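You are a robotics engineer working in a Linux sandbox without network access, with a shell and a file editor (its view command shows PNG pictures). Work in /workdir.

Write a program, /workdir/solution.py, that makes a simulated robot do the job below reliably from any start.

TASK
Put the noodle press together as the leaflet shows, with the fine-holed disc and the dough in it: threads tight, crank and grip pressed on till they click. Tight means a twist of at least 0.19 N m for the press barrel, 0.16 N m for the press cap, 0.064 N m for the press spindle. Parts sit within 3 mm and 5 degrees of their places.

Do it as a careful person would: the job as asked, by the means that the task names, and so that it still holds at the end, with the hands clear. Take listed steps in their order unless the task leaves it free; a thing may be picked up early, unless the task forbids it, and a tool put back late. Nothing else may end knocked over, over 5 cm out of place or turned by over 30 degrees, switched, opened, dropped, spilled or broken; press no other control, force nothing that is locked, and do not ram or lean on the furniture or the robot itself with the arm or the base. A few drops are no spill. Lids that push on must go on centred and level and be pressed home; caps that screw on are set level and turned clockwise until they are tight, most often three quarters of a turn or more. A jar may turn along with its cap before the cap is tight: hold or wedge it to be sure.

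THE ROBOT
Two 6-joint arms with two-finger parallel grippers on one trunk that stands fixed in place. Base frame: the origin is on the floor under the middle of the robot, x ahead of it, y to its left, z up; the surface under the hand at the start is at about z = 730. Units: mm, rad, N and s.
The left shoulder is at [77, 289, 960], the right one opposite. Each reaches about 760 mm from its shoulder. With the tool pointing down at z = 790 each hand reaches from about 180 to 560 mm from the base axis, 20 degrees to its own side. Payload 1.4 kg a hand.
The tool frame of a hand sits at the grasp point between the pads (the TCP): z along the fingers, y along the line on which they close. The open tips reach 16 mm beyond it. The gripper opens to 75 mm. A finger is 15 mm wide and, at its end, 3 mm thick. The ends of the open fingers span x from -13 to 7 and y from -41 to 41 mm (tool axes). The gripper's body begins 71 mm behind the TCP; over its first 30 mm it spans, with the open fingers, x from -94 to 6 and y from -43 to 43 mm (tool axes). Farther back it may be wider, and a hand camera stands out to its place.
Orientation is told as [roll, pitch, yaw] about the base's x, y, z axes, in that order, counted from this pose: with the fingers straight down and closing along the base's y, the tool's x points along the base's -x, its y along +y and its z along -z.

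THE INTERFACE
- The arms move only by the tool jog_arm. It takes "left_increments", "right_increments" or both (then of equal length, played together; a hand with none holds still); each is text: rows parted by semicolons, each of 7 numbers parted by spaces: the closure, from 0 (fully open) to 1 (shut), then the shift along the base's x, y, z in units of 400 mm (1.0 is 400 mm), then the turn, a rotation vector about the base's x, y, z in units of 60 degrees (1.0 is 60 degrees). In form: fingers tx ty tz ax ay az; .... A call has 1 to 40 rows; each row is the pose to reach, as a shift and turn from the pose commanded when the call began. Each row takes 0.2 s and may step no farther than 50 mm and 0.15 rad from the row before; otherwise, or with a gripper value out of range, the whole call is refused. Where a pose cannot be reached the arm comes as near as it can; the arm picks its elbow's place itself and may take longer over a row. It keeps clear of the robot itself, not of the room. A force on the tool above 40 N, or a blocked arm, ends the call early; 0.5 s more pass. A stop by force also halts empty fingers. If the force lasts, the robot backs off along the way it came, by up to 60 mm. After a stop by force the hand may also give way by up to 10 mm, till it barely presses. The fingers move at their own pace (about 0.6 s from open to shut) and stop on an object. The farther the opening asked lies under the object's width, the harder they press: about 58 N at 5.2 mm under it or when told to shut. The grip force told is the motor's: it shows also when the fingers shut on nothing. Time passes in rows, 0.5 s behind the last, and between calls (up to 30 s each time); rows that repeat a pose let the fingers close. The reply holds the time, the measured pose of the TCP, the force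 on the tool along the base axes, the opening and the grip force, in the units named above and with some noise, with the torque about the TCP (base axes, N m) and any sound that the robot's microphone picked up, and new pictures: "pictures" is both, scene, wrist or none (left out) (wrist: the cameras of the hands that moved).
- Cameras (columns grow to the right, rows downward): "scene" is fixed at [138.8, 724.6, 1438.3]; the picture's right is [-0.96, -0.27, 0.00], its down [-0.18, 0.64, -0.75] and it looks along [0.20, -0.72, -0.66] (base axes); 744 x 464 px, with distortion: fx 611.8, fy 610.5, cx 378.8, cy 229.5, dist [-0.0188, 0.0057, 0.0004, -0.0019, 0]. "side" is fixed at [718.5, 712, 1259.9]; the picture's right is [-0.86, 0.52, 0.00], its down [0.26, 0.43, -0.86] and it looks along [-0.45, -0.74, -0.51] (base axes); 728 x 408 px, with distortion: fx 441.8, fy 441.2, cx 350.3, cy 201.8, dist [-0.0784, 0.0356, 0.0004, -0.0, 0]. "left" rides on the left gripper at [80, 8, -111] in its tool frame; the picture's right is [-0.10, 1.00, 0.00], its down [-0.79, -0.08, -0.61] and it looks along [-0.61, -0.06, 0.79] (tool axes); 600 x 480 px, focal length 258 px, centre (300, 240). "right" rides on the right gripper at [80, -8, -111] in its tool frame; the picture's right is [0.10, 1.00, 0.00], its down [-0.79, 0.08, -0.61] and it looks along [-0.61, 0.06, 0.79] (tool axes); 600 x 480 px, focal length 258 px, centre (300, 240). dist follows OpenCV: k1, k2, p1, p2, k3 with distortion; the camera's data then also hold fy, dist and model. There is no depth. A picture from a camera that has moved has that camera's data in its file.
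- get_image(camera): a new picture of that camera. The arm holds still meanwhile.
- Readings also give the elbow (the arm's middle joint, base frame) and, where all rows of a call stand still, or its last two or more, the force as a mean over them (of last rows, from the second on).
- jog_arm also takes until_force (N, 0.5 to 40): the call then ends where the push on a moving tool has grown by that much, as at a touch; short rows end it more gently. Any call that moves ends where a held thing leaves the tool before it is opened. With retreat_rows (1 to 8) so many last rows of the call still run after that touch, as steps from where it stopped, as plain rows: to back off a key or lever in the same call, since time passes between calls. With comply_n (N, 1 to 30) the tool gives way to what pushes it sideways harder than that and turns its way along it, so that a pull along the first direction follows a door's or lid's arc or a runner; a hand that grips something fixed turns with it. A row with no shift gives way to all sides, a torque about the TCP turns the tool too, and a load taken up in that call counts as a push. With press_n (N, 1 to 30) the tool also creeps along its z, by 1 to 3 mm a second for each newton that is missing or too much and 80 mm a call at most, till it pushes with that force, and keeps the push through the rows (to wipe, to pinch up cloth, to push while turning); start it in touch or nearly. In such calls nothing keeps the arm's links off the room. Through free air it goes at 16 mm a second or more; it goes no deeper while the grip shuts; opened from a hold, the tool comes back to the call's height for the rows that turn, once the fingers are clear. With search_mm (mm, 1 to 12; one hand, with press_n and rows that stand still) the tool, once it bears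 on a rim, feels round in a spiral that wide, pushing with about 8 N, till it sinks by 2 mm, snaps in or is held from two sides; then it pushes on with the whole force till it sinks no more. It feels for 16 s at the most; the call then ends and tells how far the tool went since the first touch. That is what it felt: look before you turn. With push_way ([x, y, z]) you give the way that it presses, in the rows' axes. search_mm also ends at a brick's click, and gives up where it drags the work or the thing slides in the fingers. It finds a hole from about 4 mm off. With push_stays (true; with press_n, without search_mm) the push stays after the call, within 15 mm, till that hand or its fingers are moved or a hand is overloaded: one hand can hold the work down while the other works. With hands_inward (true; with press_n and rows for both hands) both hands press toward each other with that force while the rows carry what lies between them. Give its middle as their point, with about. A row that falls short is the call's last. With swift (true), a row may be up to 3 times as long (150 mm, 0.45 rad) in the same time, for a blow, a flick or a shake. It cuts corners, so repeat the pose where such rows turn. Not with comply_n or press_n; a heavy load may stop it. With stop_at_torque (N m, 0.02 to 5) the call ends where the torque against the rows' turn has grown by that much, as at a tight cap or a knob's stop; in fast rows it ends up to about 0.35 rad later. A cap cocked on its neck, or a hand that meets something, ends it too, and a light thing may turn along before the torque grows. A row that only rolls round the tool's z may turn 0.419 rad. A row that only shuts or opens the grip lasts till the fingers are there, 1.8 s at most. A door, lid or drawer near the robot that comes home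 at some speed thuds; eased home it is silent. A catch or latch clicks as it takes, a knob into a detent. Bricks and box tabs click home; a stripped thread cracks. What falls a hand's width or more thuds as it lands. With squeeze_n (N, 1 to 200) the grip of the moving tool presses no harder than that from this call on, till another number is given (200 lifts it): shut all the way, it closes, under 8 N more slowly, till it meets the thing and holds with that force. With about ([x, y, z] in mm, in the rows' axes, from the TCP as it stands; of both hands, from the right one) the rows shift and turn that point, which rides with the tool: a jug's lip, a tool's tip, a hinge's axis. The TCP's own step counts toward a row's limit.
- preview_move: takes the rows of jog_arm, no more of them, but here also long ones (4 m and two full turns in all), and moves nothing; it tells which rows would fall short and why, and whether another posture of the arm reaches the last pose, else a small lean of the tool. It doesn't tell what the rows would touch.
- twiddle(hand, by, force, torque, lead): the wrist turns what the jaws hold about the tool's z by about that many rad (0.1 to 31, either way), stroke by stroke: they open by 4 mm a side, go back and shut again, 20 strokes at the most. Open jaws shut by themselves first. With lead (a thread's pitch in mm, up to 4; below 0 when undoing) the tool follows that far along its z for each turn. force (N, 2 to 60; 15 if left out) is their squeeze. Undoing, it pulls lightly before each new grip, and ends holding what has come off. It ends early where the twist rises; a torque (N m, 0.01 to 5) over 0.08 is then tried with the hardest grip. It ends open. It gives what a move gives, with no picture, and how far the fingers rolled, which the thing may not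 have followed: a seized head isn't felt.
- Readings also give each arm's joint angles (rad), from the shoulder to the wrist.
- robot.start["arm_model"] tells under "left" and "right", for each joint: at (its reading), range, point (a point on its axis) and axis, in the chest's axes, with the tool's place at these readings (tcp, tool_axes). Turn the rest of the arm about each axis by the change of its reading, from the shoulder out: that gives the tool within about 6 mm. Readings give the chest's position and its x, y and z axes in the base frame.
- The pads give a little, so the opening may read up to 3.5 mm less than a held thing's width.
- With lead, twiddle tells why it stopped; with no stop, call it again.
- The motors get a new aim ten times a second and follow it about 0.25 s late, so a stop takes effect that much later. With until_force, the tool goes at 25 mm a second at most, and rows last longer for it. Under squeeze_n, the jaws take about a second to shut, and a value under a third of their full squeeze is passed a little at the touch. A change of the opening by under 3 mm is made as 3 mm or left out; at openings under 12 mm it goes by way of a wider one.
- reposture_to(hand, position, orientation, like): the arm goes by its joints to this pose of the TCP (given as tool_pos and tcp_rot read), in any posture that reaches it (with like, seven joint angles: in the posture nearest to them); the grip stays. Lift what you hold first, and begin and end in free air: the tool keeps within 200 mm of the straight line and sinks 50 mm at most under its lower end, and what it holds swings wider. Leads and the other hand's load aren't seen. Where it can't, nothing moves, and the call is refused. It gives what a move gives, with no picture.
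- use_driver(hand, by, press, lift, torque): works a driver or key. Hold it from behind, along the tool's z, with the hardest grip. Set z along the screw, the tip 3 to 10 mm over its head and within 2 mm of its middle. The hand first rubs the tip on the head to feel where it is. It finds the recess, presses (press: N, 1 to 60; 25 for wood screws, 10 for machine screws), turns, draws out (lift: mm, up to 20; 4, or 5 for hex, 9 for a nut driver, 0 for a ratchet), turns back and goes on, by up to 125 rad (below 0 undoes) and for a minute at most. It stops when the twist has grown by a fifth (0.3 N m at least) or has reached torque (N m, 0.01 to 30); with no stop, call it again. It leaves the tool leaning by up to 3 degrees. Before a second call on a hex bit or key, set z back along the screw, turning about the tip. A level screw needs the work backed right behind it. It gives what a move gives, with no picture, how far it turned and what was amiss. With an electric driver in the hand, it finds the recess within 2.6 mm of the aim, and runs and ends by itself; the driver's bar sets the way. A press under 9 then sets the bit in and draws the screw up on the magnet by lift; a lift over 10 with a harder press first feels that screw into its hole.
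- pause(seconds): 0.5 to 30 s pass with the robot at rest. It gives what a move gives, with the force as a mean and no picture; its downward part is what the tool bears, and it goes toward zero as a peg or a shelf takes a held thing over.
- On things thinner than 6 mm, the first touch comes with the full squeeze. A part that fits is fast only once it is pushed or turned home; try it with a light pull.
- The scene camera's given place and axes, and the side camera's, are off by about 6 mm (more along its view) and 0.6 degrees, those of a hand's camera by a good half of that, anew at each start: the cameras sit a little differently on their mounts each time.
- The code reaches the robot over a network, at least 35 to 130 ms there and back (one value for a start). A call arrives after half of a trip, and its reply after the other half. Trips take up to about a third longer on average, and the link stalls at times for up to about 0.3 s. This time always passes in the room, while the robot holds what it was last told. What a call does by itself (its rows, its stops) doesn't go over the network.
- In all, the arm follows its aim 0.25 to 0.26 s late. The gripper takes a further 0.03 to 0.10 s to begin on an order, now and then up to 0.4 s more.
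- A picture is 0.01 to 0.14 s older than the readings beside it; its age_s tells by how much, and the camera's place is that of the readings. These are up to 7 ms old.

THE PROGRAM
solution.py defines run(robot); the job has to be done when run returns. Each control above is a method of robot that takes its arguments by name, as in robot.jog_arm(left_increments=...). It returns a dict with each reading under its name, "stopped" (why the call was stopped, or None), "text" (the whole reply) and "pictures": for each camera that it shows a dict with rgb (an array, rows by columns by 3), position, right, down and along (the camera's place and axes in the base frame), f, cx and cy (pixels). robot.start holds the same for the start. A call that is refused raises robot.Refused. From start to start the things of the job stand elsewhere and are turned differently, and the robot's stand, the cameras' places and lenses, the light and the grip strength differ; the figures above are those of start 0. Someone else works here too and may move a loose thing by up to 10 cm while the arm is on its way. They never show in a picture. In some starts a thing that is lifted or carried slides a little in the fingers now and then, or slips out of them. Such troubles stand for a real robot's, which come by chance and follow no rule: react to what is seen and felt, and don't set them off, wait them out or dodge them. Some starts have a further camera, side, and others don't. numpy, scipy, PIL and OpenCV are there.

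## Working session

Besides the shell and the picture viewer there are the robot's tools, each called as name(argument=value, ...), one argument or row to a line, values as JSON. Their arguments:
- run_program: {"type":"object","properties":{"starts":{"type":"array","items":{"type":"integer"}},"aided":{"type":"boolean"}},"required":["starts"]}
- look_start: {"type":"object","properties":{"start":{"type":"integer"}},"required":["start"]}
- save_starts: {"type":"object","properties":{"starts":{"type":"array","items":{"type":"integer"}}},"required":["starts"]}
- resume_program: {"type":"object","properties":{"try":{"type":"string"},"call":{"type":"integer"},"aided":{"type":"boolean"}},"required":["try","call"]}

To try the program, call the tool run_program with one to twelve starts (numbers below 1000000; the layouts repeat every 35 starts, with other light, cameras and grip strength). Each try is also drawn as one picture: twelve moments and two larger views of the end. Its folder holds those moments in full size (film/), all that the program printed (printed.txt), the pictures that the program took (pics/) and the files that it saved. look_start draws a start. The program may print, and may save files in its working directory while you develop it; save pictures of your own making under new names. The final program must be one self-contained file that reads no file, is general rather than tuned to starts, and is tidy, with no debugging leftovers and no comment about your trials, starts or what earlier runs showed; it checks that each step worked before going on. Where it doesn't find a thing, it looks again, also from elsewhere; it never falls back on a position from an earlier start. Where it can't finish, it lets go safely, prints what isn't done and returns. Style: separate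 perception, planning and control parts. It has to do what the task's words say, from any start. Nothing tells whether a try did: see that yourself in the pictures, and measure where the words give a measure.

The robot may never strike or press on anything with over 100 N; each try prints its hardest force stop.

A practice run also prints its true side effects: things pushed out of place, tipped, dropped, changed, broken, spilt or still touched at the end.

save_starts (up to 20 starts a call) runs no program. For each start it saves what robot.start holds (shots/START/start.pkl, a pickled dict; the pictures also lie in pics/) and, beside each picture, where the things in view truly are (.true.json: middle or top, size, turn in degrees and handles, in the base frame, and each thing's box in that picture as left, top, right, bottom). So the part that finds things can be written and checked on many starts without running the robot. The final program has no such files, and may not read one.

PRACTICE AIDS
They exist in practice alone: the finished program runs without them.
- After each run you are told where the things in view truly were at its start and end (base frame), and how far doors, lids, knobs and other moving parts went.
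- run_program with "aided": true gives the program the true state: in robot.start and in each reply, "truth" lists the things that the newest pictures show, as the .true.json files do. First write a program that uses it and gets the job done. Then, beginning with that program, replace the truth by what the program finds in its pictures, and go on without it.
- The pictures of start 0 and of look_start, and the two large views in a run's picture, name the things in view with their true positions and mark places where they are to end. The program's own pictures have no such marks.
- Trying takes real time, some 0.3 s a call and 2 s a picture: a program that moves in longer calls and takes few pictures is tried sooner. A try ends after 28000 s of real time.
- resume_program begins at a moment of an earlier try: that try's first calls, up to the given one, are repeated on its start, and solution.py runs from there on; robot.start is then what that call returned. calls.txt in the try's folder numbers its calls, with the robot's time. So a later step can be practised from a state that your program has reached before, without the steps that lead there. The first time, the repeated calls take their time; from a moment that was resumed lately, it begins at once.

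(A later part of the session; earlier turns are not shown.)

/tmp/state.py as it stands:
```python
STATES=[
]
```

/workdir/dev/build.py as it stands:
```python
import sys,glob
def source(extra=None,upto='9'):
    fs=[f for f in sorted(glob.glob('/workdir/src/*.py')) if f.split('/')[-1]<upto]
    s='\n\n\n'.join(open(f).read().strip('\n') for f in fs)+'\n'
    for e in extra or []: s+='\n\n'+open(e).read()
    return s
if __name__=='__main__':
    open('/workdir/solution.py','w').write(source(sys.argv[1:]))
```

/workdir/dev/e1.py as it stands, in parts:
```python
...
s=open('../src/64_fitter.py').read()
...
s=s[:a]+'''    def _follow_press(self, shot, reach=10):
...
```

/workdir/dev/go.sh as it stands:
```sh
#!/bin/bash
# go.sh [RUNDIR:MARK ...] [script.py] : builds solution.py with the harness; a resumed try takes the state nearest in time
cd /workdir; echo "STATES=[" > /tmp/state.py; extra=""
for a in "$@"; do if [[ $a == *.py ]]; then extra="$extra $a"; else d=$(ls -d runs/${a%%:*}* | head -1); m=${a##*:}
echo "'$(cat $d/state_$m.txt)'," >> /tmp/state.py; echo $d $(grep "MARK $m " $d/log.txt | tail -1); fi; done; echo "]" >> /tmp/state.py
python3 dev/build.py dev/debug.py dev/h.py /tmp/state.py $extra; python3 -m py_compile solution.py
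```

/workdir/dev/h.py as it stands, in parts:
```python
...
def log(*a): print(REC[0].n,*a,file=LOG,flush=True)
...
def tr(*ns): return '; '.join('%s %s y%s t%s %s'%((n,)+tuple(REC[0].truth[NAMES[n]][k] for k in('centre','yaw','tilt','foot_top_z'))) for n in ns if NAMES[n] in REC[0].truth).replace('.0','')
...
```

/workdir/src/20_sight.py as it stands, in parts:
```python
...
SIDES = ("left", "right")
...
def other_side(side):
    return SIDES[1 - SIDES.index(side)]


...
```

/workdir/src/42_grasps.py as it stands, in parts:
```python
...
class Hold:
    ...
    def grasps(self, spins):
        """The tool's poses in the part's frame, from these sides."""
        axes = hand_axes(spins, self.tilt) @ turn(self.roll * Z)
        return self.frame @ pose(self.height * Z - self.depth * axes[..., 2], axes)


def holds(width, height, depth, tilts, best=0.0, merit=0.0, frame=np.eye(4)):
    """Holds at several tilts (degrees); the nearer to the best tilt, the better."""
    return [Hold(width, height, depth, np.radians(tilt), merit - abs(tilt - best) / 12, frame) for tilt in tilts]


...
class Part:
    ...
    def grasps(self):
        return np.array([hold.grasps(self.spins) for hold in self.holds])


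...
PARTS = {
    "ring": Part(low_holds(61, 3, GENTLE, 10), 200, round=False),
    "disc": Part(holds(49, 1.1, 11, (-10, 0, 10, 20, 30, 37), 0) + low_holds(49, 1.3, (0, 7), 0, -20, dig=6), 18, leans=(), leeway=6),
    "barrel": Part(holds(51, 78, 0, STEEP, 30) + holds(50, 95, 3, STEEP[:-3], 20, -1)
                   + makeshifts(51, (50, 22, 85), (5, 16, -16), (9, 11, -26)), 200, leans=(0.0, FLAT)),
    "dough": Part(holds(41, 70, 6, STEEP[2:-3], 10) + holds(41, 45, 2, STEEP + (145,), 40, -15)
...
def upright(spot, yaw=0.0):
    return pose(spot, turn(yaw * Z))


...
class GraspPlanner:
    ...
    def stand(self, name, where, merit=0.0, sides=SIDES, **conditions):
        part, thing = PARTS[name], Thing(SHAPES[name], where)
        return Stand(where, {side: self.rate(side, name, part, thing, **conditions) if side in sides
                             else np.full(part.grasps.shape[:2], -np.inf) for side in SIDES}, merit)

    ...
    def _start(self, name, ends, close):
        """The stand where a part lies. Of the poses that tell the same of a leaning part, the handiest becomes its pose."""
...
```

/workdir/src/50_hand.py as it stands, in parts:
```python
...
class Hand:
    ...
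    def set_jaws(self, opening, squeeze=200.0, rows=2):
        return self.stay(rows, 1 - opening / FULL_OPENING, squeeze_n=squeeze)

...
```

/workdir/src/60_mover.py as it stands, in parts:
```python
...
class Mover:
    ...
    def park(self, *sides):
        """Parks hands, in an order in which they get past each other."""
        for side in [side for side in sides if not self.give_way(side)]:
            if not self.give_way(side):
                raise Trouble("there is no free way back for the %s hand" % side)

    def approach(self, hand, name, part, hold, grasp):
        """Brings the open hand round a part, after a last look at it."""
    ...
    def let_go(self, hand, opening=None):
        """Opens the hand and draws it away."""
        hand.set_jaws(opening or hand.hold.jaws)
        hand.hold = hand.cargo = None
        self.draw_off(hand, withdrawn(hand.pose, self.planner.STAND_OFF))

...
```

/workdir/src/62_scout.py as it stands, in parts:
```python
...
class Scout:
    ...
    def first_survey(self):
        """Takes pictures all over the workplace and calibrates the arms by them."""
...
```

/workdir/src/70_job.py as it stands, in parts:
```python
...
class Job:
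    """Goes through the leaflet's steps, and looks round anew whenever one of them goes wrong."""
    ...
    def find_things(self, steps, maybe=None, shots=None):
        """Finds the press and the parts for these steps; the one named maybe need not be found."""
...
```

```bash
cat > /workdir/dev/xd.py <<'E'
# dough closing experiments
def _dough_test(self):
    self.find_things(self.steps, shots=self.scout.first_survey())
    M=self.mover; G=self.grasps
    def go(name):
        part=PARTS[name]; st_=G._start(name,[G.stand(name,upright([400,100,742]))],())
        side=max(SIDES,key=lambda s:st_.scores[s].max()); k,j=np.unravel_index(st_.scores[side].argmax(),st_.scores[side].shape)
        h=M.hands[side]; hold=part.holds[k]; log('hold',name,side,np.degrees(hold.tilt),hold.height,hold.depth)
        M.park(other_side(side)); M.approach(h,name,part,hold,part.grasps[k,j]); return h
    h=go('ring'); h.set_jaws(0); M.let_go(h)
    h=go('dough')
    def seq(name,targets,sq=200,rows=2):
        out=[]
        for t in targets:
            t0=h.reply['t']; h.set_jaws(t,sq,rows); out.append('%.1f:%.1f%s(%.1f)'%(h.opening,h.pinch,'!' if h.reply['stopped'] else '',h.reply['t']-t0))
        log(name,out,tr('dough')); h.set_jaws(57)
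    for _ in range(8): seq('sqP',(34.5,),4.5,2)
    for _ in range(8): seq('sqD',(35,),200,2)
    for _ in range(2): seq('sqP',(34.5,),4.5,2)
    M.let_go(h)
Job.run=_dough_test
E
cd /workdir && dev/go.sh dev/xd.py
```

```text
(no output)
```

run_program(
  starts=[0,11,2,23,31,1],
  aided=true,
)

```text
start 0: the program ran to its end; ended at 139 s after 93 calls; force stops 0; side effects: none; picture: runs/038_start0/film.png
truly, at the start (base frame, mm): fine-holed disc middle [279.0, 185.0, 753.0], turned -90.0 degrees; dough roll middle [495.0, 226.0, 783.0], turned -161.0 degrees; press piston middle [384.0, 268.0, 754.0], turned 86.0 degrees; press barrel middle [290.0, 0.0, 767.0], turned 54.0 degrees; press cap middle [209.0, -92.0, 757.0], turned 25.0 degrees; press spindle middle [459.0, -360.0, 801.0], turned -90.0 degrees; press crank middle [349.0, -365.0, 764.0], turned -90.0 degrees; wooden crank grip middle [472.0, -31.0, 753.0], turned 129.0 degrees; star disc middle [279.0, 100.0, 753.0], turned -90.0 degrees; blue parts board middle [369.0, -70.0, 753.0], turned -90.0 degrees; press ring middle [409.0, -40.0, 751.0], turned -90.0 degrees; ribbon disc middle [279.0, 270.0, 753.0], turned -90.0 degrees; noodle press leaflet middle [701.0, 155.0, 863.0], turned -88.0 degrees
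truly, at the end (base frame, mm): fine-holed disc middle [279.0, 185.0, 753.0], turned -90.0 degrees; dough roll middle [496.0, 227.0, 783.0], turned -160.0 degrees; press piston middle [384.0, 268.0, 754.0], turned 86.0 degrees; press barrel middle [311.0, -11.0, 767.0], turned -29.0 degrees; press cap middle [209.0, -92.0, 757.0], turned 25.0 degrees; press spindle middle [459.0, -360.0, 801.0], turned -90.0 degrees; press crank middle [349.0, -365.0, 764.0], turned -90.0 degrees; wooden crank grip middle [472.0, -31.0, 753.0], turned 129.0 degrees; ribbon disc middle [279.0, 270.0, 753.0], turned -90.0 degrees; noodle press leaflet middle [701.0, 155.0, 863.0], turned -88.0 degrees; star disc middle [279.0, 100.0, 753.0], turned -90.0 degrees; press ring middle [410.0, -40.0, 751.0], turned -90.0 degrees; blue parts board middle [369.0, -70.0, 753.0], turned -90.0 degrees

start 11: the program ran to its end; ended at 146 s after 94 calls; force stops 0; side effects: pr dough broken; picture: runs/038_start11/film.png
truly, at the start (base frame, mm): fine-holed disc middle [329.0, 235.0, 753.0], turned -90.0 degrees; dough roll middle [640.0, 63.0, 770.0], turned 113.0 degrees; press piston middle [569.0, 290.0, 754.0], turned -8.0 degrees; press barrel middle [310.0, 27.0, 767.0], turned 100.0 degrees; press cap middle [273.0, -290.0, 757.0], turned -137.0 degrees; press spindle middle [509.0, -310.0, 801.0], turned -90.0 degrees; press crank middle [399.0, -315.0, 764.0], turned -90.0 degrees; wooden crank grip middle [515.0, 33.0, 753.0], turned -98.0 degrees; star disc middle [329.0, 150.0, 753.0], turned -90.0 degrees; ribbon disc middle [329.0, 320.0, 753.0], turned -90.0 degrees; press ring middle [459.0, 10.0, 751.0], turned -90.0 degrees; blue parts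 board middle [419.0, -20.0, 753.0], turned -90.0 degrees
truly, at the end (base frame, mm): fine-holed disc middle [329.0, 235.0, 753.0], turned -90.0 degrees; dough roll middle [639.0, 64.0, 769.0], turned 113.0 degrees; press piston middle [569.0, 290.0, 754.0], turned -8.0 degrees; press barrel middle [324.0, 47.0, 767.0], turned 56.0 degrees; press cap middle [273.0, -290.0, 757.0], turned -137.0 degrees; press spindle middle [509.0, -310.0, 801.0], turned -90.0 degrees; press crank middle [399.0, -315.0, 764.0], turned -90.0 degrees; wooden crank grip middle [515.0, 33.0, 753.0], turned -98.0 degrees; press ring middle [459.0, 10.0, 751.0], turned -90.0 degrees; blue parts board middle [419.0, -20.0, 753.0], turned -90.0 degrees; noodle press leaflet middle [758.0, 211.0, 863.0], turned -92.0 degrees; star disc middle [329.0, 150.0, 753.0], turned -90.0 degrees; ribbon disc middle [329.0, 320.0, 753.0], turned -90.0 degrees; green grating drum middle [579.0, 116.0, 429.0], turned 92.0 degrees

start 2: the program ran to its end; ended at 146 s after 93 calls; force stops 0; side effects: pr dough broken; picture: runs/038_start2/film.png
truly, at the start (base frame, mm): fine-holed disc middle [379.0, 135.0, 753.0], turned -90.0 degrees; dough roll middle [682.0, 134.0, 766.0], turned -21.0 degrees; press piston middle [608.0, -34.0, 754.0], turned 61.0 degrees; press barrel middle [449.0, -332.0, 767.0], turned 73.0 degrees; press cap middle [337.0, -105.0, 757.0], turned -108.0 degrees; press spindle middle [559.0, -410.0, 801.0], turned -90.0 degrees; press crank middle [449.0, -415.0, 764.0], turned -90.0 degrees; wooden crank grip middle [464.0, -502.0, 753.0], turned -178.0 degrees; blue parts board middle [469.0, -120.0, 753.0], turned -90.0 degrees; ribbon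 disc middle [379.0, 220.0, 753.0], turned -90.0 degrees; press ring middle [509.0, -90.0, 751.0], turned -90.0 degrees; star disc middle [379.0, 50.0, 753.0], turned -90.0 degrees
truly, at the end (base frame, mm): fine-holed disc middle [379.0, 135.0, 753.0], turned -90.0 degrees; dough roll middle [682.0, 134.0, 766.0], turned -21.0 degrees; press piston middle [608.0, -34.0, 754.0], turned 61.0 degrees; press barrel middle [463.0, -313.0, 767.0], turned 55.0 degrees; press cap middle [337.0, -105.0, 757.0], turned -108.0 degrees; press spindle middle [559.0, -410.0, 801.0], turned -90.0 degrees; press crank middle [449.0, -415.0, 764.0], turned -90.0 degrees; wooden crank grip middle [464.0, -502.0, 753.0], turned -178.0 degrees; noodle press leaflet middle [801.0, 58.0, 863.0], turned -90.0 degrees; press ring middle [510.0, -91.0, 751.0], turned -89.0 degrees; star disc middle [379.0, 50.0, 753.0], turned -90.0 degrees; ribbon disc middle [379.0, 220.0, 753.0], turned -90.0 degrees; blue parts board middle [469.0, -120.0, 753.0], turned -90.0 degrees

start 23: the program ran to its end; ended at 146 s after 93 calls; force stops 0; side effects: pr dough broken; picture: runs/038_start23/film.png
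truly, at the start (base frame, mm): fine-holed disc middle [329.0, 185.0, 753.0], turned -90.0 degrees; dough roll middle [637.0, 85.0, 760.0], turned 172.0 degrees; press piston middle [335.0, -70.0, 754.0], turned -42.0 degrees; press barrel middle [242.0, -200.0, 767.0], turned 8.0 degrees; press cap middle [498.0, -171.0, 757.0], turned -105.0 degrees; press spindle middle [509.0, -360.0, 801.0], turned -90.0 degrees; press crank middle [399.0, -365.0, 764.0], turned -90.0 degrees; wooden crank grip middle [301.0, -219.0, 753.0], turned -21.0 degrees; star disc middle [329.0, 100.0, 753.0], turned -90.0 degrees; ribbon disc middle [329.0, 270.0, 753.0], turned -90.0 degrees; press ring middle [459.0, -40.0, 751.0], turned -90.0 degrees; blue parts board middle [419.0, -70.0, 753.0], turned -90.0 degrees
truly, at the end (base frame, mm): fine-holed disc middle [329.0, 185.0, 753.0], turned -90.0 degrees; dough roll middle [639.0, 86.0, 757.0], turned -172.0 degrees; press piston middle [335.0, -70.0, 754.0], turned -42.0 degrees; press barrel middle [261.0, -199.0, 767.0], turned 2.0 degrees; press cap middle [498.0, -171.0, 757.0], turned -105.0 degrees; press spindle middle [509.0, -360.0, 801.0], turned -90.0 degrees; press crank middle [399.0, -365.0, 764.0], turned -90.0 degrees; wooden crank grip middle [303.0, -216.0, 753.0], turned 58.0 degrees; press ring middle [460.0, -41.0, 751.0], turned -89.0 degrees; noodle press leaflet middle [771.0, 76.0, 863.0], turned -96.0 degrees; blue parts board middle [419.0, -70.0, 753.0], turned -90.0 degrees; star disc middle [329.0, 100.0, 753.0], turned -90.0 degrees; ribbon disc middle [329.0, 270.0, 753.0], turned -90.0 degrees; green grating drum middle [579.0, 66.0, 429.0], turned 92.0 degrees; yellow grating drum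 middle [484.0, 66.0, 429.0], turned 91.0 degrees; wooden pusher middle [709.0, 80.0, 431.0], turned -90.0 degrees

start 31: the program ran to its end; ended at 153 s after 93 calls; force stops 0; side effects: pr dough broken; picture: runs/038_start31/film.png
truly, at the start (base frame, mm): fine-holed disc middle [329.0, 135.0, 753.0], turned -90.0 degrees; dough roll middle [639.0, -14.0, 753.0], turned -112.0 degrees; press piston middle [364.0, -105.0, 754.0], turned 104.0 degrees; press barrel middle [592.0, -420.0, 767.0], turned 166.0 degrees; press cap middle [461.0, -306.0, 757.0], turned -143.0 degrees; press spindle middle [509.0, -410.0, 801.0], turned -90.0 degrees; press crank middle [399.0, -415.0, 764.0], turned -90.0 degrees; wooden crank grip middle [524.0, -447.0, 753.0], turned 175.0 degrees; star disc middle [329.0, 50.0, 753.0], turned -90.0 degrees; ribbon disc middle [329.0, 220.0, 753.0], turned -90.0 degrees; press ring middle [459.0, -90.0, 751.0], turned -90.0 degrees; blue parts board middle [419.0, -120.0, 753.0], turned -90.0 degrees
truly, at the end (base frame, mm): fine-holed disc middle [329.0, 135.0, 753.0], turned -90.0 degrees; dough roll middle [640.0, -17.0, 750.0], turned -90.0 degrees; press piston middle [364.0, -105.0, 754.0], turned 104.0 degrees; press barrel middle [568.0, -416.0, 767.0], turned 171.0 degrees; press cap middle [461.0, -306.0, 757.0], turned -143.0 degrees; press spindle middle [509.0, -410.0, 801.0], turned -90.0 degrees; press crank middle [399.0, -415.0, 764.0], turned -90.0 degrees; wooden crank grip middle [520.0, -447.0, 753.0], turned 175.0 degrees; press ring middle [461.0, -90.0, 751.0], turned -89.0 degrees; noodle press leaflet middle [777.0, 80.0, 863.0], turned -89.0 degrees; blue parts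 board middle [419.0, -120.0, 753.0], turned -90.0 degrees; star disc middle [329.0, 50.0, 753.0], turned -90.0 degrees; ribbon disc middle [329.0, 220.0, 753.0], turned -90.0 degrees

start 1: the program ran to its end; ended at 140 s after 93 calls; force stops 0; side effects: none; picture: runs/038_start1/film.png
truly, at the start (base frame, mm): fine-holed disc middle [279.0, 235.0, 753.0], turned -90.0 degrees; dough roll middle [197.0, 95.0, 783.0], turned -145.0 degrees; press piston middle [399.0, 243.0, 754.0], turned -41.0 degrees; press barrel middle [515.0, -24.0, 767.0], turned 135.0 degrees; press cap middle [284.0, -328.0, 757.0], turned 1.0 degrees; press spindle middle [459.0, -310.0, 801.0], turned -90.0 degrees; press crank middle [349.0, -315.0, 764.0], turned -90.0 degrees; wooden crank grip middle [302.0, -206.0, 753.0], turned 166.0 degrees; star disc middle [279.0, 150.0, 753.0], turned -90.0 degrees; press ring middle [409.0, 10.0, 751.0], turned -90.0 degrees; blue parts board middle [369.0, -20.0, 753.0], turned -90.0 degrees; ribbon disc middle [279.0, 320.0, 753.0], turned -90.0 degrees; noodle press leaflet middle [707.0, 141.0, 863.0], turned -80.0 degrees
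truly, at the end (base frame, mm): fine-holed disc middle [279.0, 235.0, 753.0], turned -90.0 degrees; dough roll middle [196.0, 95.0, 783.0], turned -144.0 degrees; press piston middle [399.0, 243.0, 754.0], turned -41.0 degrees; press barrel middle [492.0, -30.0, 767.0], turned -164.0 degrees; press cap middle [284.0, -328.0, 757.0], turned 1.0 degrees; press spindle middle [459.0, -310.0, 801.0], turned -90.0 degrees; press crank middle [349.0, -315.0, 764.0], turned -90.0 degrees; wooden crank grip middle [302.0, -206.0, 753.0], turned 166.0 degrees; star disc middle [279.0, 150.0, 753.0], turned -90.0 degrees; blue parts board middle [369.0, -20.0, 753.0], turned -90.0 degrees; press ring middle [410.0, 11.0, 751.0], turned -90.0 degrees; ribbon disc middle [279.0, 320.0, 753.0], turned -90.0 degrees
```

```bash
cd /workdir; for s in 0 11 2 23 31 1; do echo -n "== $s"; grep -E "^[0-9]+ (hold dough|staged|two|sq|pre)" runs/038_start$s/log.txt | sed -E "s/dough \[.*//; s/['][[]*//g; s/[][]//g" | awk '{n=$2; $1="";$2=""; if(n!=p) printf "\n%s:",n; printf "%s",$0; p=n}' | sed 's/  */ /g'; echo; done
```

```text
== 0
hold: dough left 20.0 70 6
sqP: 33.6:5.7!(2.9) 35.6:13.0(2.2) 34.8:4.0(2.2) 34.8:3.3(2.6) 34.6:3.9(2.2) 34.4:4.1(2.1) 34.0:4.4!(2.4) 34.8:10.7(2.1)
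sqD: 33.0:5.9!(1.0) 33.6:4.4!(1.0) 33.6:4.9!(0.9) 32.8:6.0!(0.9) 33.8:4.4!(0.9) 32.2:6.8!(0.9) 33.6:4.2!(1.0) 33.2:5.2!(0.9)
sqP: 33.6:4.1!(2.4) 33.2:5.4!(2.6)
== 11
hold: dough left -100.0 71 5
sqP: 35.4:12.2!(2.5) 34.3:7.4(2.0) 34.3:3.4(2.1) 33.7:3.9!(2.4) 34.7:3.3(2.2) 35.0:12.6(2.0) 32.3:6.0(2.1) 32.0:3.8!(2.3)
sqD: 34.0:2.0(1.3) 34.0:2.0!(1.0) 33.7:2.1(1.5) 34.0:1.3!(1.0) 33.7:2.0!(1.5) 35.0:1.5!(1.1) 33.7:1.7(1.4) 35.4:0.8(1.6)
sqP: 27.2:13.2!(2.2) 34.7:1.1(2.1)
== 2
hold: dough left -70.0 48 5
sqP: 33.5:4.6!(2.3) 33.9:11.1(2.4) 35.1:1.7(2.8) 33.5:4.7!(2.3) 32.8:6.2!(2.4) 33.5:11.1(2.2) 34.3:11.9(2.2) 35.5:0.0(2.2)
sqD: 35.5:0.0(1.4) 35.5:0.0(1.2) 35.5:0.0(1.2) 35.5:0.0(1.2) 35.5:0.0(1.2) 35.5:0.0(1.2) 35.5:0.0(1.2) 35.5:0.1(1.2)
sqP: 33.9:1.3(2.2) 34.7:0.1(2.2)
== 23
hold: dough left -70.0 70 6
sqP: 33.3:6.9(2.2) 34.2:7.3(2.4) 33.9:12.2(2.1) 33.9:7.0(2.1) 33.6:9.3(2.2) 33.1:6.3!(2.9) 32.8:6.5!(2.6) 32.8:7.2!(2.5)
sqD: 33.6:5.6!(1.0) 35.1:3.5!(1.0) 32.5:7.1!(1.0) 33.6:9.7(1.7) 33.6:5.0!(0.9) 34.8:4.6(1.9) 35.4:1.4!(1.8) 32.8:0.5(1.1)
sqP: 34.5:0.0(2.7) 35.4:0.0(2.2)
== 31
hold: dough right -55.0 70 6
sqP: 34.0:9.7(2.2) 33.0:5.1!(3.1) 33.5:4.9!(3.0) 35.0:3.0!(3.0) 34.2:1.3!(3.1) 33.4:1.0(2.2) 32.8:1.6(2.3) 34.7:0.7(2.2)
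sqD: 34.8:0.5(1.1) 34.9:0.1(1.2) 34.9:0.6(1.1) 35.0:0.1(1.2) 35.0:0.1(1.1) 35.0:0.1(1.2) 35.2:0.4(5.8) 35.3:0.4(5.8)
sqP: 33.6:0.7(2.2) 34.4:0.1(2.7)
== 1
hold: dough left -20.0 70 6
sqP: 33.8:4.5!(2.5) 34.6:3.9(2.2) 35.3:8.2(2.0) 33.8:4.0!(2.4) 34.6:3.3(2.2) 34.6:3.9(2.2) 34.6:3.8(2.1) 33.8:4.0!(2.5)
sqD: 33.8:3.9!(1.1) 33.8:4.1!(1.0) 33.5:4.5!(1.0) 34.9:2.4!(1.2) 34.2:3.3!(1.0) 32.8:5.2!(1.0) 33.5:4.7!(1.0) 33.8:3.8!(1.0)
sqP: 34.6:3.6(2.2) 34.6:4.3(2.2)
```

```bash
cd /workdir && ls && wc -l src/*
```

```text
__pycache__
dev
pics
runs
shots
solution.py
src
start0
    16 src/00_head.py
   201 src/10_geometry.py
   210 src/15_shapes.py
   345 src/20_sight.py
   152 src/25_fit.py
   210 src/30_find.py
    41 src/32_tell.py
   106 src/34_follow.py
   215 src/40_room.py
   302 src/42_grasps.py
    55 src/44_views.py
   232 src/46_steps.py
   161 src/50_hand.py
   190 src/60_mover.py
    87 src/62_scout.py
   324 src/64_fitter.py
   114 src/70_job.py
  2961 total
```

```bash
cd /workdir && cat src/00_head.py src/46_steps.py src/50_hand.py
```

```text
"""Puts the noodle press together with a two-armed robot.

Lengths are in mm, angles in rad, forces in N. A pose is a 4x4 matrix in the base frame.
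"""
from contextlib import suppress
from copy import copy
from dataclasses import dataclass, field
from functools import cached_property

import cv2
import numpy as np
from scipy import ndimage
from scipy.optimize import least_squares
from scipy.sparse.csgraph import dijkstra
from scipy.spatial import ConvexHull
from scipy.spatial.transform import Rotation
# =============================================================================
# Planning: the steps of the work, and the place for it
# =============================================================================

TURNER, HOLDER = "right", "left"
PIN = np.array([53.0, 0.0, 0.0])


@dataclass
class Thread:
    """How a part is screwed on: the hold for it, the twist asked (N m), and a squeeze that slips at about three times that.

    The open jaws are over the part when drawn back by clear.
    """

    hold: Hold
    twist: float
    squeeze: float
    pitch: float
    clear: float

    @property
    def proof(self):
        """The wrist's reading (N m) that shows the thread to be well over tight, whatever the joint's own friction."""
        return 0.17 + 1.35 * self.twist


@dataclass
class Step:
    """How a part joins the press. The heights are those of its underside over the ring's.

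    It first meets the press at mouth, the hand brings it down to entry, and it is home at seat.
    There at least the share likeness of its edges shows.
    """

    name: str
    mouth: float
    entry: float
    seat: float
    thread: Thread = None
    clicks: bool = False
    likeness: float = 0.45
    usable: object = ordinary

    def scene(self, home):
        """The middle and the size of what a camera has to see while the part goes in: the mouth, and brass below it."""
        lower = max(self.mouth - 200, 0)
        return at_height(home, BOARD_TOP + self.mouth - lower)[:3, 3], 60 + 0.4 * lower


STEPS = (
    Step("disc", 19.0, 27.0, 4.8, likeness=0.65),
    Step("barrel", 19.0, 15.0, 7.3, Thread(Hold(50, 95, 3, 0), 0.19, 26, 3.0, 52), usable=lambda hold: abs(hold.tilt) < 0.7),
    Step("dough", 117.3, 62.0, 6.5, likeness=0.6, usable=lambda hold: hold.height > 60),
    Step("piston", 117.3, 104.0, 88.3, usable=lambda hold: hold.width < 20),
    Step("cap", 117.3, 114.0, 107.0, Thread(Hold(57.5, 6, 6, 0), 0.16, 23, 3.0, 46), usable=lambda hold: hold.width > 50),
    Step("spindle", 137.0, 131.0, 114.0, Thread(Hold(21.2, 103, 3, 0), 0.064, 22, 4.0, 25)),
    Step("crank", 233.0, 226.0, 222.5, clicks=True),
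    Step("grip", 250.5, 238.0, 228.5, clicks=True, usable=lambda hold: abs(hold.tilt) < 1.0),
)
LOOSE = ("barrel", "dough", "piston", "cap", "grip")
# The space that the press and the hand on its handle take up, in the ring's frame.
WORK_SPACE = Shape(Lathe([(0, -15), (62, -15), (62, 260), (0, 260)]), Block([0, -36, -15], [185, 36, 45]),
                   Block([60, -42, 22], [300, 42, 45]), Block([40, -75, 45], [300, 75, 200]))
ROOMY_WORK_SPACE = Shape(Lathe([(0, -15), (85, -15), (85, 100), (0, 100)]), Block([0, -55, -15], [290, 55, 100]))


def press_shape(places):
    """The ring with the parts that are on it, whose poses are given in its frame."""
    shape = SHAPES["ring"]
    for name, where in places.items():
        if name != "dough":
            shape = shape.joined(SHAPES[name], where)
    return shape


def places_for(step, places):
    """Where the step's part may be home, in the ring's frame; the leaflet's way first."""
    if step.name == "crank":
        yaws = heading(places["spindle"][:3, 0]) + np.pi / 2 * np.arange(4)
        return [upright(step.seat * Z, yaw) for yaw in yaws[np.argsort(np.cos(yaws))]]
    return [upright(step.seat * Z + (places["crank"][:3, :3] @ PIN if step.name == "grip" else 0))]


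class SitePlanner:
    """Finds where the press is best put together, and how the hands can work on it there."""

    CLEARING = 25.0
    CREEP = -0.2  # How far the press may turn along as its threads are tightened.

    def __init__(self, room, grasps):
        self.room, self.grasps = room, grasps

    def end_stands(self, step, ring, places):
        """Stands from which the step's part can be let down into the press."""
        lowest = max(step.entry, step.mouth - 8)
        return [self.grasps.stand(step.name, ring @ at_height(where, lowest), -60.0 * rank,
                                  (TURNER,) if step.clicks else SIDES, rise=step.mouth + 14 - lowest, close=("ring",),
                                  usable=lambda hold: ordinary(hold) and step.usable(hold))
                for rank, where in enumerate(places_for(step, places))]

    def hovering(self, step, transfer, ends, opening, cargo):
        """The goal, and the tool's pose over it, that suit both the carrying hand and the one that looks on; None if out of reach."""
        chain, best, most = self.room.chains[transfer.side], None, -np.inf
        for score, goal, release in self.grasps.releases(PARTS[step.name], transfer, ends)[:12]:
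            rises = self.room.things["ring"].pose[2, 3] + step.mouth - goal[2, 3] + np.array([24, 19, 14, 10])
            tools = shifted(release @ inverse(cargo.pose @ cargo.grasp), np.outer(rises, Z))
            able = chain.room(chain.ik(tools)) > self.room.JOINT_ROOM
            if able.any():
                tool = tools[able.argmax()]
                carrier = Posture(chain.ik(tool), opening, cargo)
                views = viewpoints(self.room, *step.scene(goal), {other_side(transfer.side): carrier}, WATCH_DIP, swing_way(tool))
                worth = score - 3 * able.argmax() - 2 * strain(carrier.q) + (views[0][0] + min(len(views), 4) if views else -100)
                if worth > most:
                    best, most = (goal, tool), worth
        return best

    def spot_for_disc(self, site):
        """The pose of the ring at which a hand best brings the disc to it: where it is, the site, or elsewhere."""
        things, ring = self.room.things, self.room.things["ring"]
        options = [(0, ring.pose), (0, site)]
        options += [(stand.merit - 30, stand.pose) for stand in self.grasps.relays("ring", 0.0)[:30] if stand.best > -20]
        start, worths = self.grasps.present_stand("disc"), []
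        for merit, where in options:
            things["ring"] = Thing(ring.shape, where)
            worths.append(merit + self.grasps.links(PARTS["disc"], [start] + self.end_stands(STEPS[0], where, {}))[0, 1])
        things["ring"] = ring
        return options[np.argmax(worths)][1]

    def press_hold(self, side, part, frame=np.eye(4), others=None):
        """The score, the hold and the grasp by which a hand best takes the press at a part, whose pose in it is frame."""
        press = self.room.things["ring"]
        thing = Thing(press.shape.moved(inverse(frame)), press.pose @ frame)
        scores = self.grasps.rate(side, "ring", part, thing, 5, others=others)
        hold, spin = np.unravel_index(scores.argmax(), scores.shape)
        return scores.max(), part.holds[hold], frame @ part.grasps[hold, spin]

    def rim_holds(self):
        """The best side, hold and grasp for the top of the ring's wall, in each of three directions."""
        scores = np.array([self.grasps.rate(side, "ring", RIM, self.room.things["ring"], 10) for side in SIDES])
        out = []
        for sector in range(3):
            these = np.where((RIM.spins + 0.01) % np.pi // (np.pi / 3) == sector, scores, -np.inf)
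            side, hold, spin = np.unravel_index(these.argmax(), these.shape)
            if np.isfinite(these.max()):
                out.append((SIDES[side], RIM.holds[hold], RIM.grasps[hold, spin]))
        return out

    def stroke(self, hold, centre, others):
        """The first and last yaw of the widest clockwise turn that the turning hand can make round a part."""
        chain = self.room.chains[TURNER]
        yaws = heading(centre - chain.base) + np.arange(2.0, -2.0, -0.1)
        q = chain.ik(pose(centre) @ hold.grasps(yaws))
        free = self.room.clearance(TURNER, Posture(q, hold.jaws), skip=("ring",), others=others) >= 3 * self.room.TIGHT
        runs, count = ndimage.label(free & (chain.room(q) > 0.13))
        widest = yaws[runs == 1 + np.bincount(runs, minlength=2)[1:].argmax()] if count else yaws[:1]
        return widest[0], widest[-1]

    def intruders(self, site):
        """The things that lie in the work space of a site."""
        return [name for name, thing in self.room.things.items()
                if name != "ring" and WORK_SPACE.distance(place(inverse(site) @ thing.pose, thing.shape.corners)).min() < 0]

    def clearing_order(self, names):
        """The parts to move out of the way, in their order; first a barrel that could roll off the board or against a hand."""
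        room, others = self.room, [name for name in names if name != "barrel"]
        barrel = room.things["barrel"]
        rolled = shifted(barrel.pose, np.outer([-30, 30], np.cross(barrel.pose[:3, 2], Z)))
        may_fall = (room.floor(place(rolled, barrel.shape.middle[None])) < BOARD_TOP).any()
        may_meet = any(room.from_thing(room.things[name], place(rolled, barrel.shape.corners), 0.0).min() < 15 for name in others + ["disc"])
        return ["barrel"] * (may_fall or may_meet or "barrel" in names) + others

    def stands_aside(self, name, site):
        """Stands for a part that keep it well away from a site."""
        self.room.things["work space"] = Thing(ROOMY_WORK_SPACE, site)
        try:
            return [stand for lean in PARTS[name].leans for stand in self.grasps.relays(name, lean)]
        finally:
            del self.room.things["work space"]

    def sites(self, steps):
        """Poses of the ring for these steps, the best first, each with the loose parts that have to make room for it."""
        room, things = self.room, self.room.things
        bases = {side: room.chains[side].base for side in SIDES}
        options, present = [], things["ring"].pose
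        for site in [present] + [upright(spot, yaw) for spot, _ in self.grasps.spots(15) for yaw in np.radians(np.arange(50, 126, 12))]:
            reach, span = (np.linalg.norm(site[:2, 3] - bases[side][:2]) for side in (TURNER, HOLDER))
            if 215 < reach < 365 and span < 690:
                inside = self.intruders(site)
                merit = (20 * (site is present) - max(reach - 290, 250 - reach, 0) / 4 - max(span - 560, 0) / 8
                         - 8 * abs(heading(site[:3, 0]) - 1.4))
                options.append((merit - self.CLEARING * len(inside), site, [name for name in inside if name in LOOSE]))
        chosen = []
        for option in sorted(options, key=lambda option: -option[0]):
            if len(chosen) < 16 and all(np.hypot(*np.multiply(gap(option[1], other[1]), (1, 70))) > 35 for other in chosen):
                chosen.append(option)
        try:
            worths = []
            for merit, site, in_the_way in chosen:
                room.things = {name: thing for name, thing in things.items() if name not in in_the_way}
                worths.append(merit + self._worth(site, steps, in_the_way))
        finally:
            room.things = things
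        return [chosen[k][1:] for k in np.argsort(worths)[::-1]]

    def _worth(self, site, steps, in_the_way):
        """How well, with the ring at a site, the hands can hold it, turn the threads and take up the parts.

        Loose parts that the press would hem in are added to in_the_way.
        """
        room, places = self.room, {}
        worth = -200.0 * (room.footing(Thing(SHAPES["ring"], site), ("ring",)) < 14)
        for step in STEPS:
            if step in steps and step.name in room.things:
                room.things.pop("ring", None)
                freely = self.grasps.present_stand(step.name).best
                room.things["ring"] = Thing(press_shape(places), site)
                loss = max(freely, -60) - max(self.grasps.present_stand(step.name).best, -60)
                if loss > self.CLEARING and step.name in LOOSE:
                    in_the_way.append(step.name)
                worth -= min(loss, self.CLEARING) if step.name in LOOSE else 2 * loss
                del room.things[step.name]
            if step in steps and step.thread:
                for creep in (self.CREEP, 0.0):
                    room.things["ring"] = Thing(press_shape(places), site @ upright(np.zeros(3), creep))
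                    score, hold, grasp = self.press_hold(HOLDER, HANDLE)
                    worth += max(score, -100) / 3
                others = Posture(room.chains[HOLDER].ik(site @ grasp), hold.jaws)
                first, last = self.stroke(step.thread.hold, site[:3, 3] + step.mouth * Z, others)
                worth += 4 * (first - last) - 60 * (first - last < 1.0)
            places[step.name] = places_for(step, places)[0]
        return worth
# =============================================================================
# Control: moving one hand
# =============================================================================

class Hand:
    """An arm with its gripper and camera, moved in terms of where the tool truly is.

    Friction makes each joint rest a dead band behind its command; lead is how far the command is ahead
    of the joint, and play the way that the joint moved last.
    """

    DEAD_BAND = np.array([5, 15.5, 9.5, 12, 7.5, 8.5]) * 1e-3
    STIFFNESS = np.array([75, 75, 75, 20, 20, 20.0])
    IDLE, RUN_UP = 7e-4, 0.018
    ROW_SHIFT, ROW_TURN, MOST_ROWS = 45.0, 0.14, 40

    def __init__(self, robot, side, calibration):
        self.robot, self.side, self.calibration = robot, side, calibration
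        self.chain = calibration.chains[side]
        self.lead, self.play = np.zeros(6), np.zeros(6)
        self.closure, self.hold, self.cargo, self.fell_short = 0.0, None, None, False
        self.read(robot.start)

    def read(self, reply):
        self.reply, self.fell_short = reply, False
        self.q = np.array(reply[self.side + "_joint angles"])[Chain.MOVING]
        finer = self.chain.ik(read_pose(reply, self.side))
        if np.all(np.abs(finer - self.q) < 0.01):
            self.q = (self.q + finer) / 2
        self.opening, self.pinch = reply[self.side + "_grip_width"], reply[self.side + "_gripper_force"]
        self.force = np.array(reply[self.side + "_ft_force"])
        self.torque = np.array(reply[self.side + "_wrist_torque"])

    @property
    def joints(self):
        return self.q + self.calibration.bend(self.side, self.q, self.play)

    @property
    def pose(self):
        return self.chain.fk(self.joints)

    @property
    def posture(self):
        return Posture(self.joints, self.opening, self.cargo)

    @property
    def hindered(self):
        """Whether some row of the last move was out of reach."""
        return "out of reach" in self.reply["text"]

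    @property
    def heard_click(self):
        """Whether the microphone picked up a catch during the last move."""
        sounds = self.reply["text"].partition("heard:")[2]
        return "snap" in sounds or "click" in sounds

    def shot(self):
        picture = self.robot.get_image(camera=self.side)["pictures"][self.side]
        shot = Shot(self.side, picture, self.q, self.play, self.opening)
        shot.mask_hand(self.calibration.mount(self.side))
        self.calibration.locate(shot)
        shot.mask_platform()
        return shot

    def jog(self, commands, closure=None, **options):
        """Sends commanded poses (as the motors read them), one a row."""
        self.closure = self.closure if closure is None else closure
        start = self.chain.fk(self.q + self.lead)
        rows = np.c_[np.full(len(commands), self.closure), (commands[:, :3, 3] - start[:3, 3]) / 400,
                     turn_vector(commands[:, :3, :3] @ start[:3, :3].T) / np.radians(60)]
        text = ";".join(" ".join("%.6f" % value for value in row) for row in rows)
        reply = self.robot.jog_arm(**{self.side + "_increments": text, "pictures": "none", **options})
        self.read(reply)
        return reply

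    def stay(self, rows, closure=None, **options):
        """Rows that stand still, for the fingers or for pressing."""
        return self.jog(np.tile(self.chain.fk(self.q + self.lead), (rows, 1, 1)), closure, **options)

    def follow(self, path, closure=None, rest=0, touch=False, **options):
        """Goes through true joint angles, one a row. Returns the last reply; early, if it was stopped.

        With touch, what the joints fall short by counts as pressing on something and not as sag.
        """
        path = list(path)
        limits = np.array([self.ROW_SHIFT, self.ROW_TURN]) * (3 if options.get("swift") else 1)
        while True:
            true, q, lead, play, run = self.joints, self.q, self.lead, self.play, np.zeros(6)
            commands = [self.chain.fk(q + lead)]
            while path and len(commands) < self.MOST_ROWS - 6 - rest:
                target = path.pop(0)
                moving = np.abs(target - true) > self.IDLE
                way = np.where(moving, np.sign(target - true), play)
                run = np.where(way == play, run, 0) + moving * np.abs(target - true)
                true, play = np.where(moving, target, true), way
                q = np.where(moving, true - self.calibration.bend(self.side, true, play), q)
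                lead = np.where(moving, play * self.DEAD_BAND, lead)
                command = self.chain.fk(q + lead)
                count = int(max(np.divide(gap(commands[-1], command), limits))) + 1
                commands += list(blend(commands[-1], command, np.arange(1, count + 1) / count))
            extra = {} if not path else {"pictures": "none"}
            reply = self.jog(np.array(commands[1:] + commands[-1:] * (0 if path else rest)), closure, **{**options, **extra})
            self.play, self.lead = play, lead + q - self.q
            if not touch:
                self.lead = np.where(run > 0.008, lead, np.clip(self.lead, -1.4 * self.DEAD_BAND, 1.4 * self.DEAD_BAND))
            self.fell_short = self.hindered and max(np.divide(gap(self.pose, self.chain.fk(true)), (14, 0.08))) > 1
            if reply["stopped"] or self.fell_short:
                self.lead = np.zeros(6)
                return reply
            if not path:
                return reply

    def line(self, target, speed=30.0, start=None):
        """Joint angles on the straight way to a pose, speed mm apart at most."""
        start = self.pose if start is None else start
        distance, angle = gap(start, target)
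        count = int(max(distance, 300 * angle) / speed) + 1
        return self.chain.ik(blend(start, target, np.arange(1, count + 1) / count))

    def move(self, target, speed=30.0, **options):
        return self.follow(self.line(target, speed), **options)

    def settle(self, target, point=np.zeros(3), within=0.6, tries=3):
        """Brings a point of the tool's frame exactly to where the target pose has it, from above.

        Small steps stick and slip, so every joint takes a short run-up each time.
        """
        goal = self.chain.ik(target)
        travel = goal - self.chain.ik(shifted(target, 9 * Z))
        way = np.where(travel < 0, -1.0, 1.0)
        run = way * np.maximum(np.abs(travel), self.RUN_UP)
        for attempt in range(tries):
            self.follow([(self.joints + goal - run) / 2] * (gap(self.pose, target)[0] > 15) + [goal - run] * 2
                        + [goal - run * share for share in (2 / 3, 1 / 3, 0)])
            miss = (place(self.pose, point[None]) - place(target, point[None]))[0]
            if self.reply["stopped"] or (np.hypot(miss[0], miss[1]) < within * (1 + 0.1 * attempt) and abs(miss[2]) < 3 * within):
                break

    def set_jaws(self, opening, squeeze=200.0, rows=2):
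        return self.stay(rows, 1 - opening / FULL_OPENING, squeeze_n=squeeze)

    def swing(self, centre, angle, sink=0.0, stride=0.2, **options):
        """Turns the tool by an angle about the upright line through centre, and lowers it meanwhile."""
        start = self.pose
        shares = np.linspace(0, 1, int(abs(angle) / stride) + 2)
        tools = np.array([shifted(turned(start, share * angle * Z, centre), -share * sink * Z) for share in shares])
        return self.follow(self.chain.ik(tools), swift=True, **options)

    def push(self, anchor, force, point):
        """Lets the arm, whose motors would rest at anchor, bear on what it touches with a force at a point."""
        torques = self.chain.torques(self.joints, force, point)
        command = anchor + torques / self.STIFFNESS + np.clip(torques / 0.3, -1, 1) * self.DEAD_BAND
        start = self.q + self.lead
        count = int(np.abs(command - start).max() / 0.03) + 2
        reply = self.jog(self.chain.fk(np.vstack([np.linspace(start, command, count + 1)[1:], command])))
        self.lead = np.zeros(6) if reply["stopped"] else command - self.q
        return reply

    def relax(self):
        """Commands the joints to where they are, so that the arm bears on nothing."""
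        return self.push(self.q, np.zeros(3), np.zeros(3))
```

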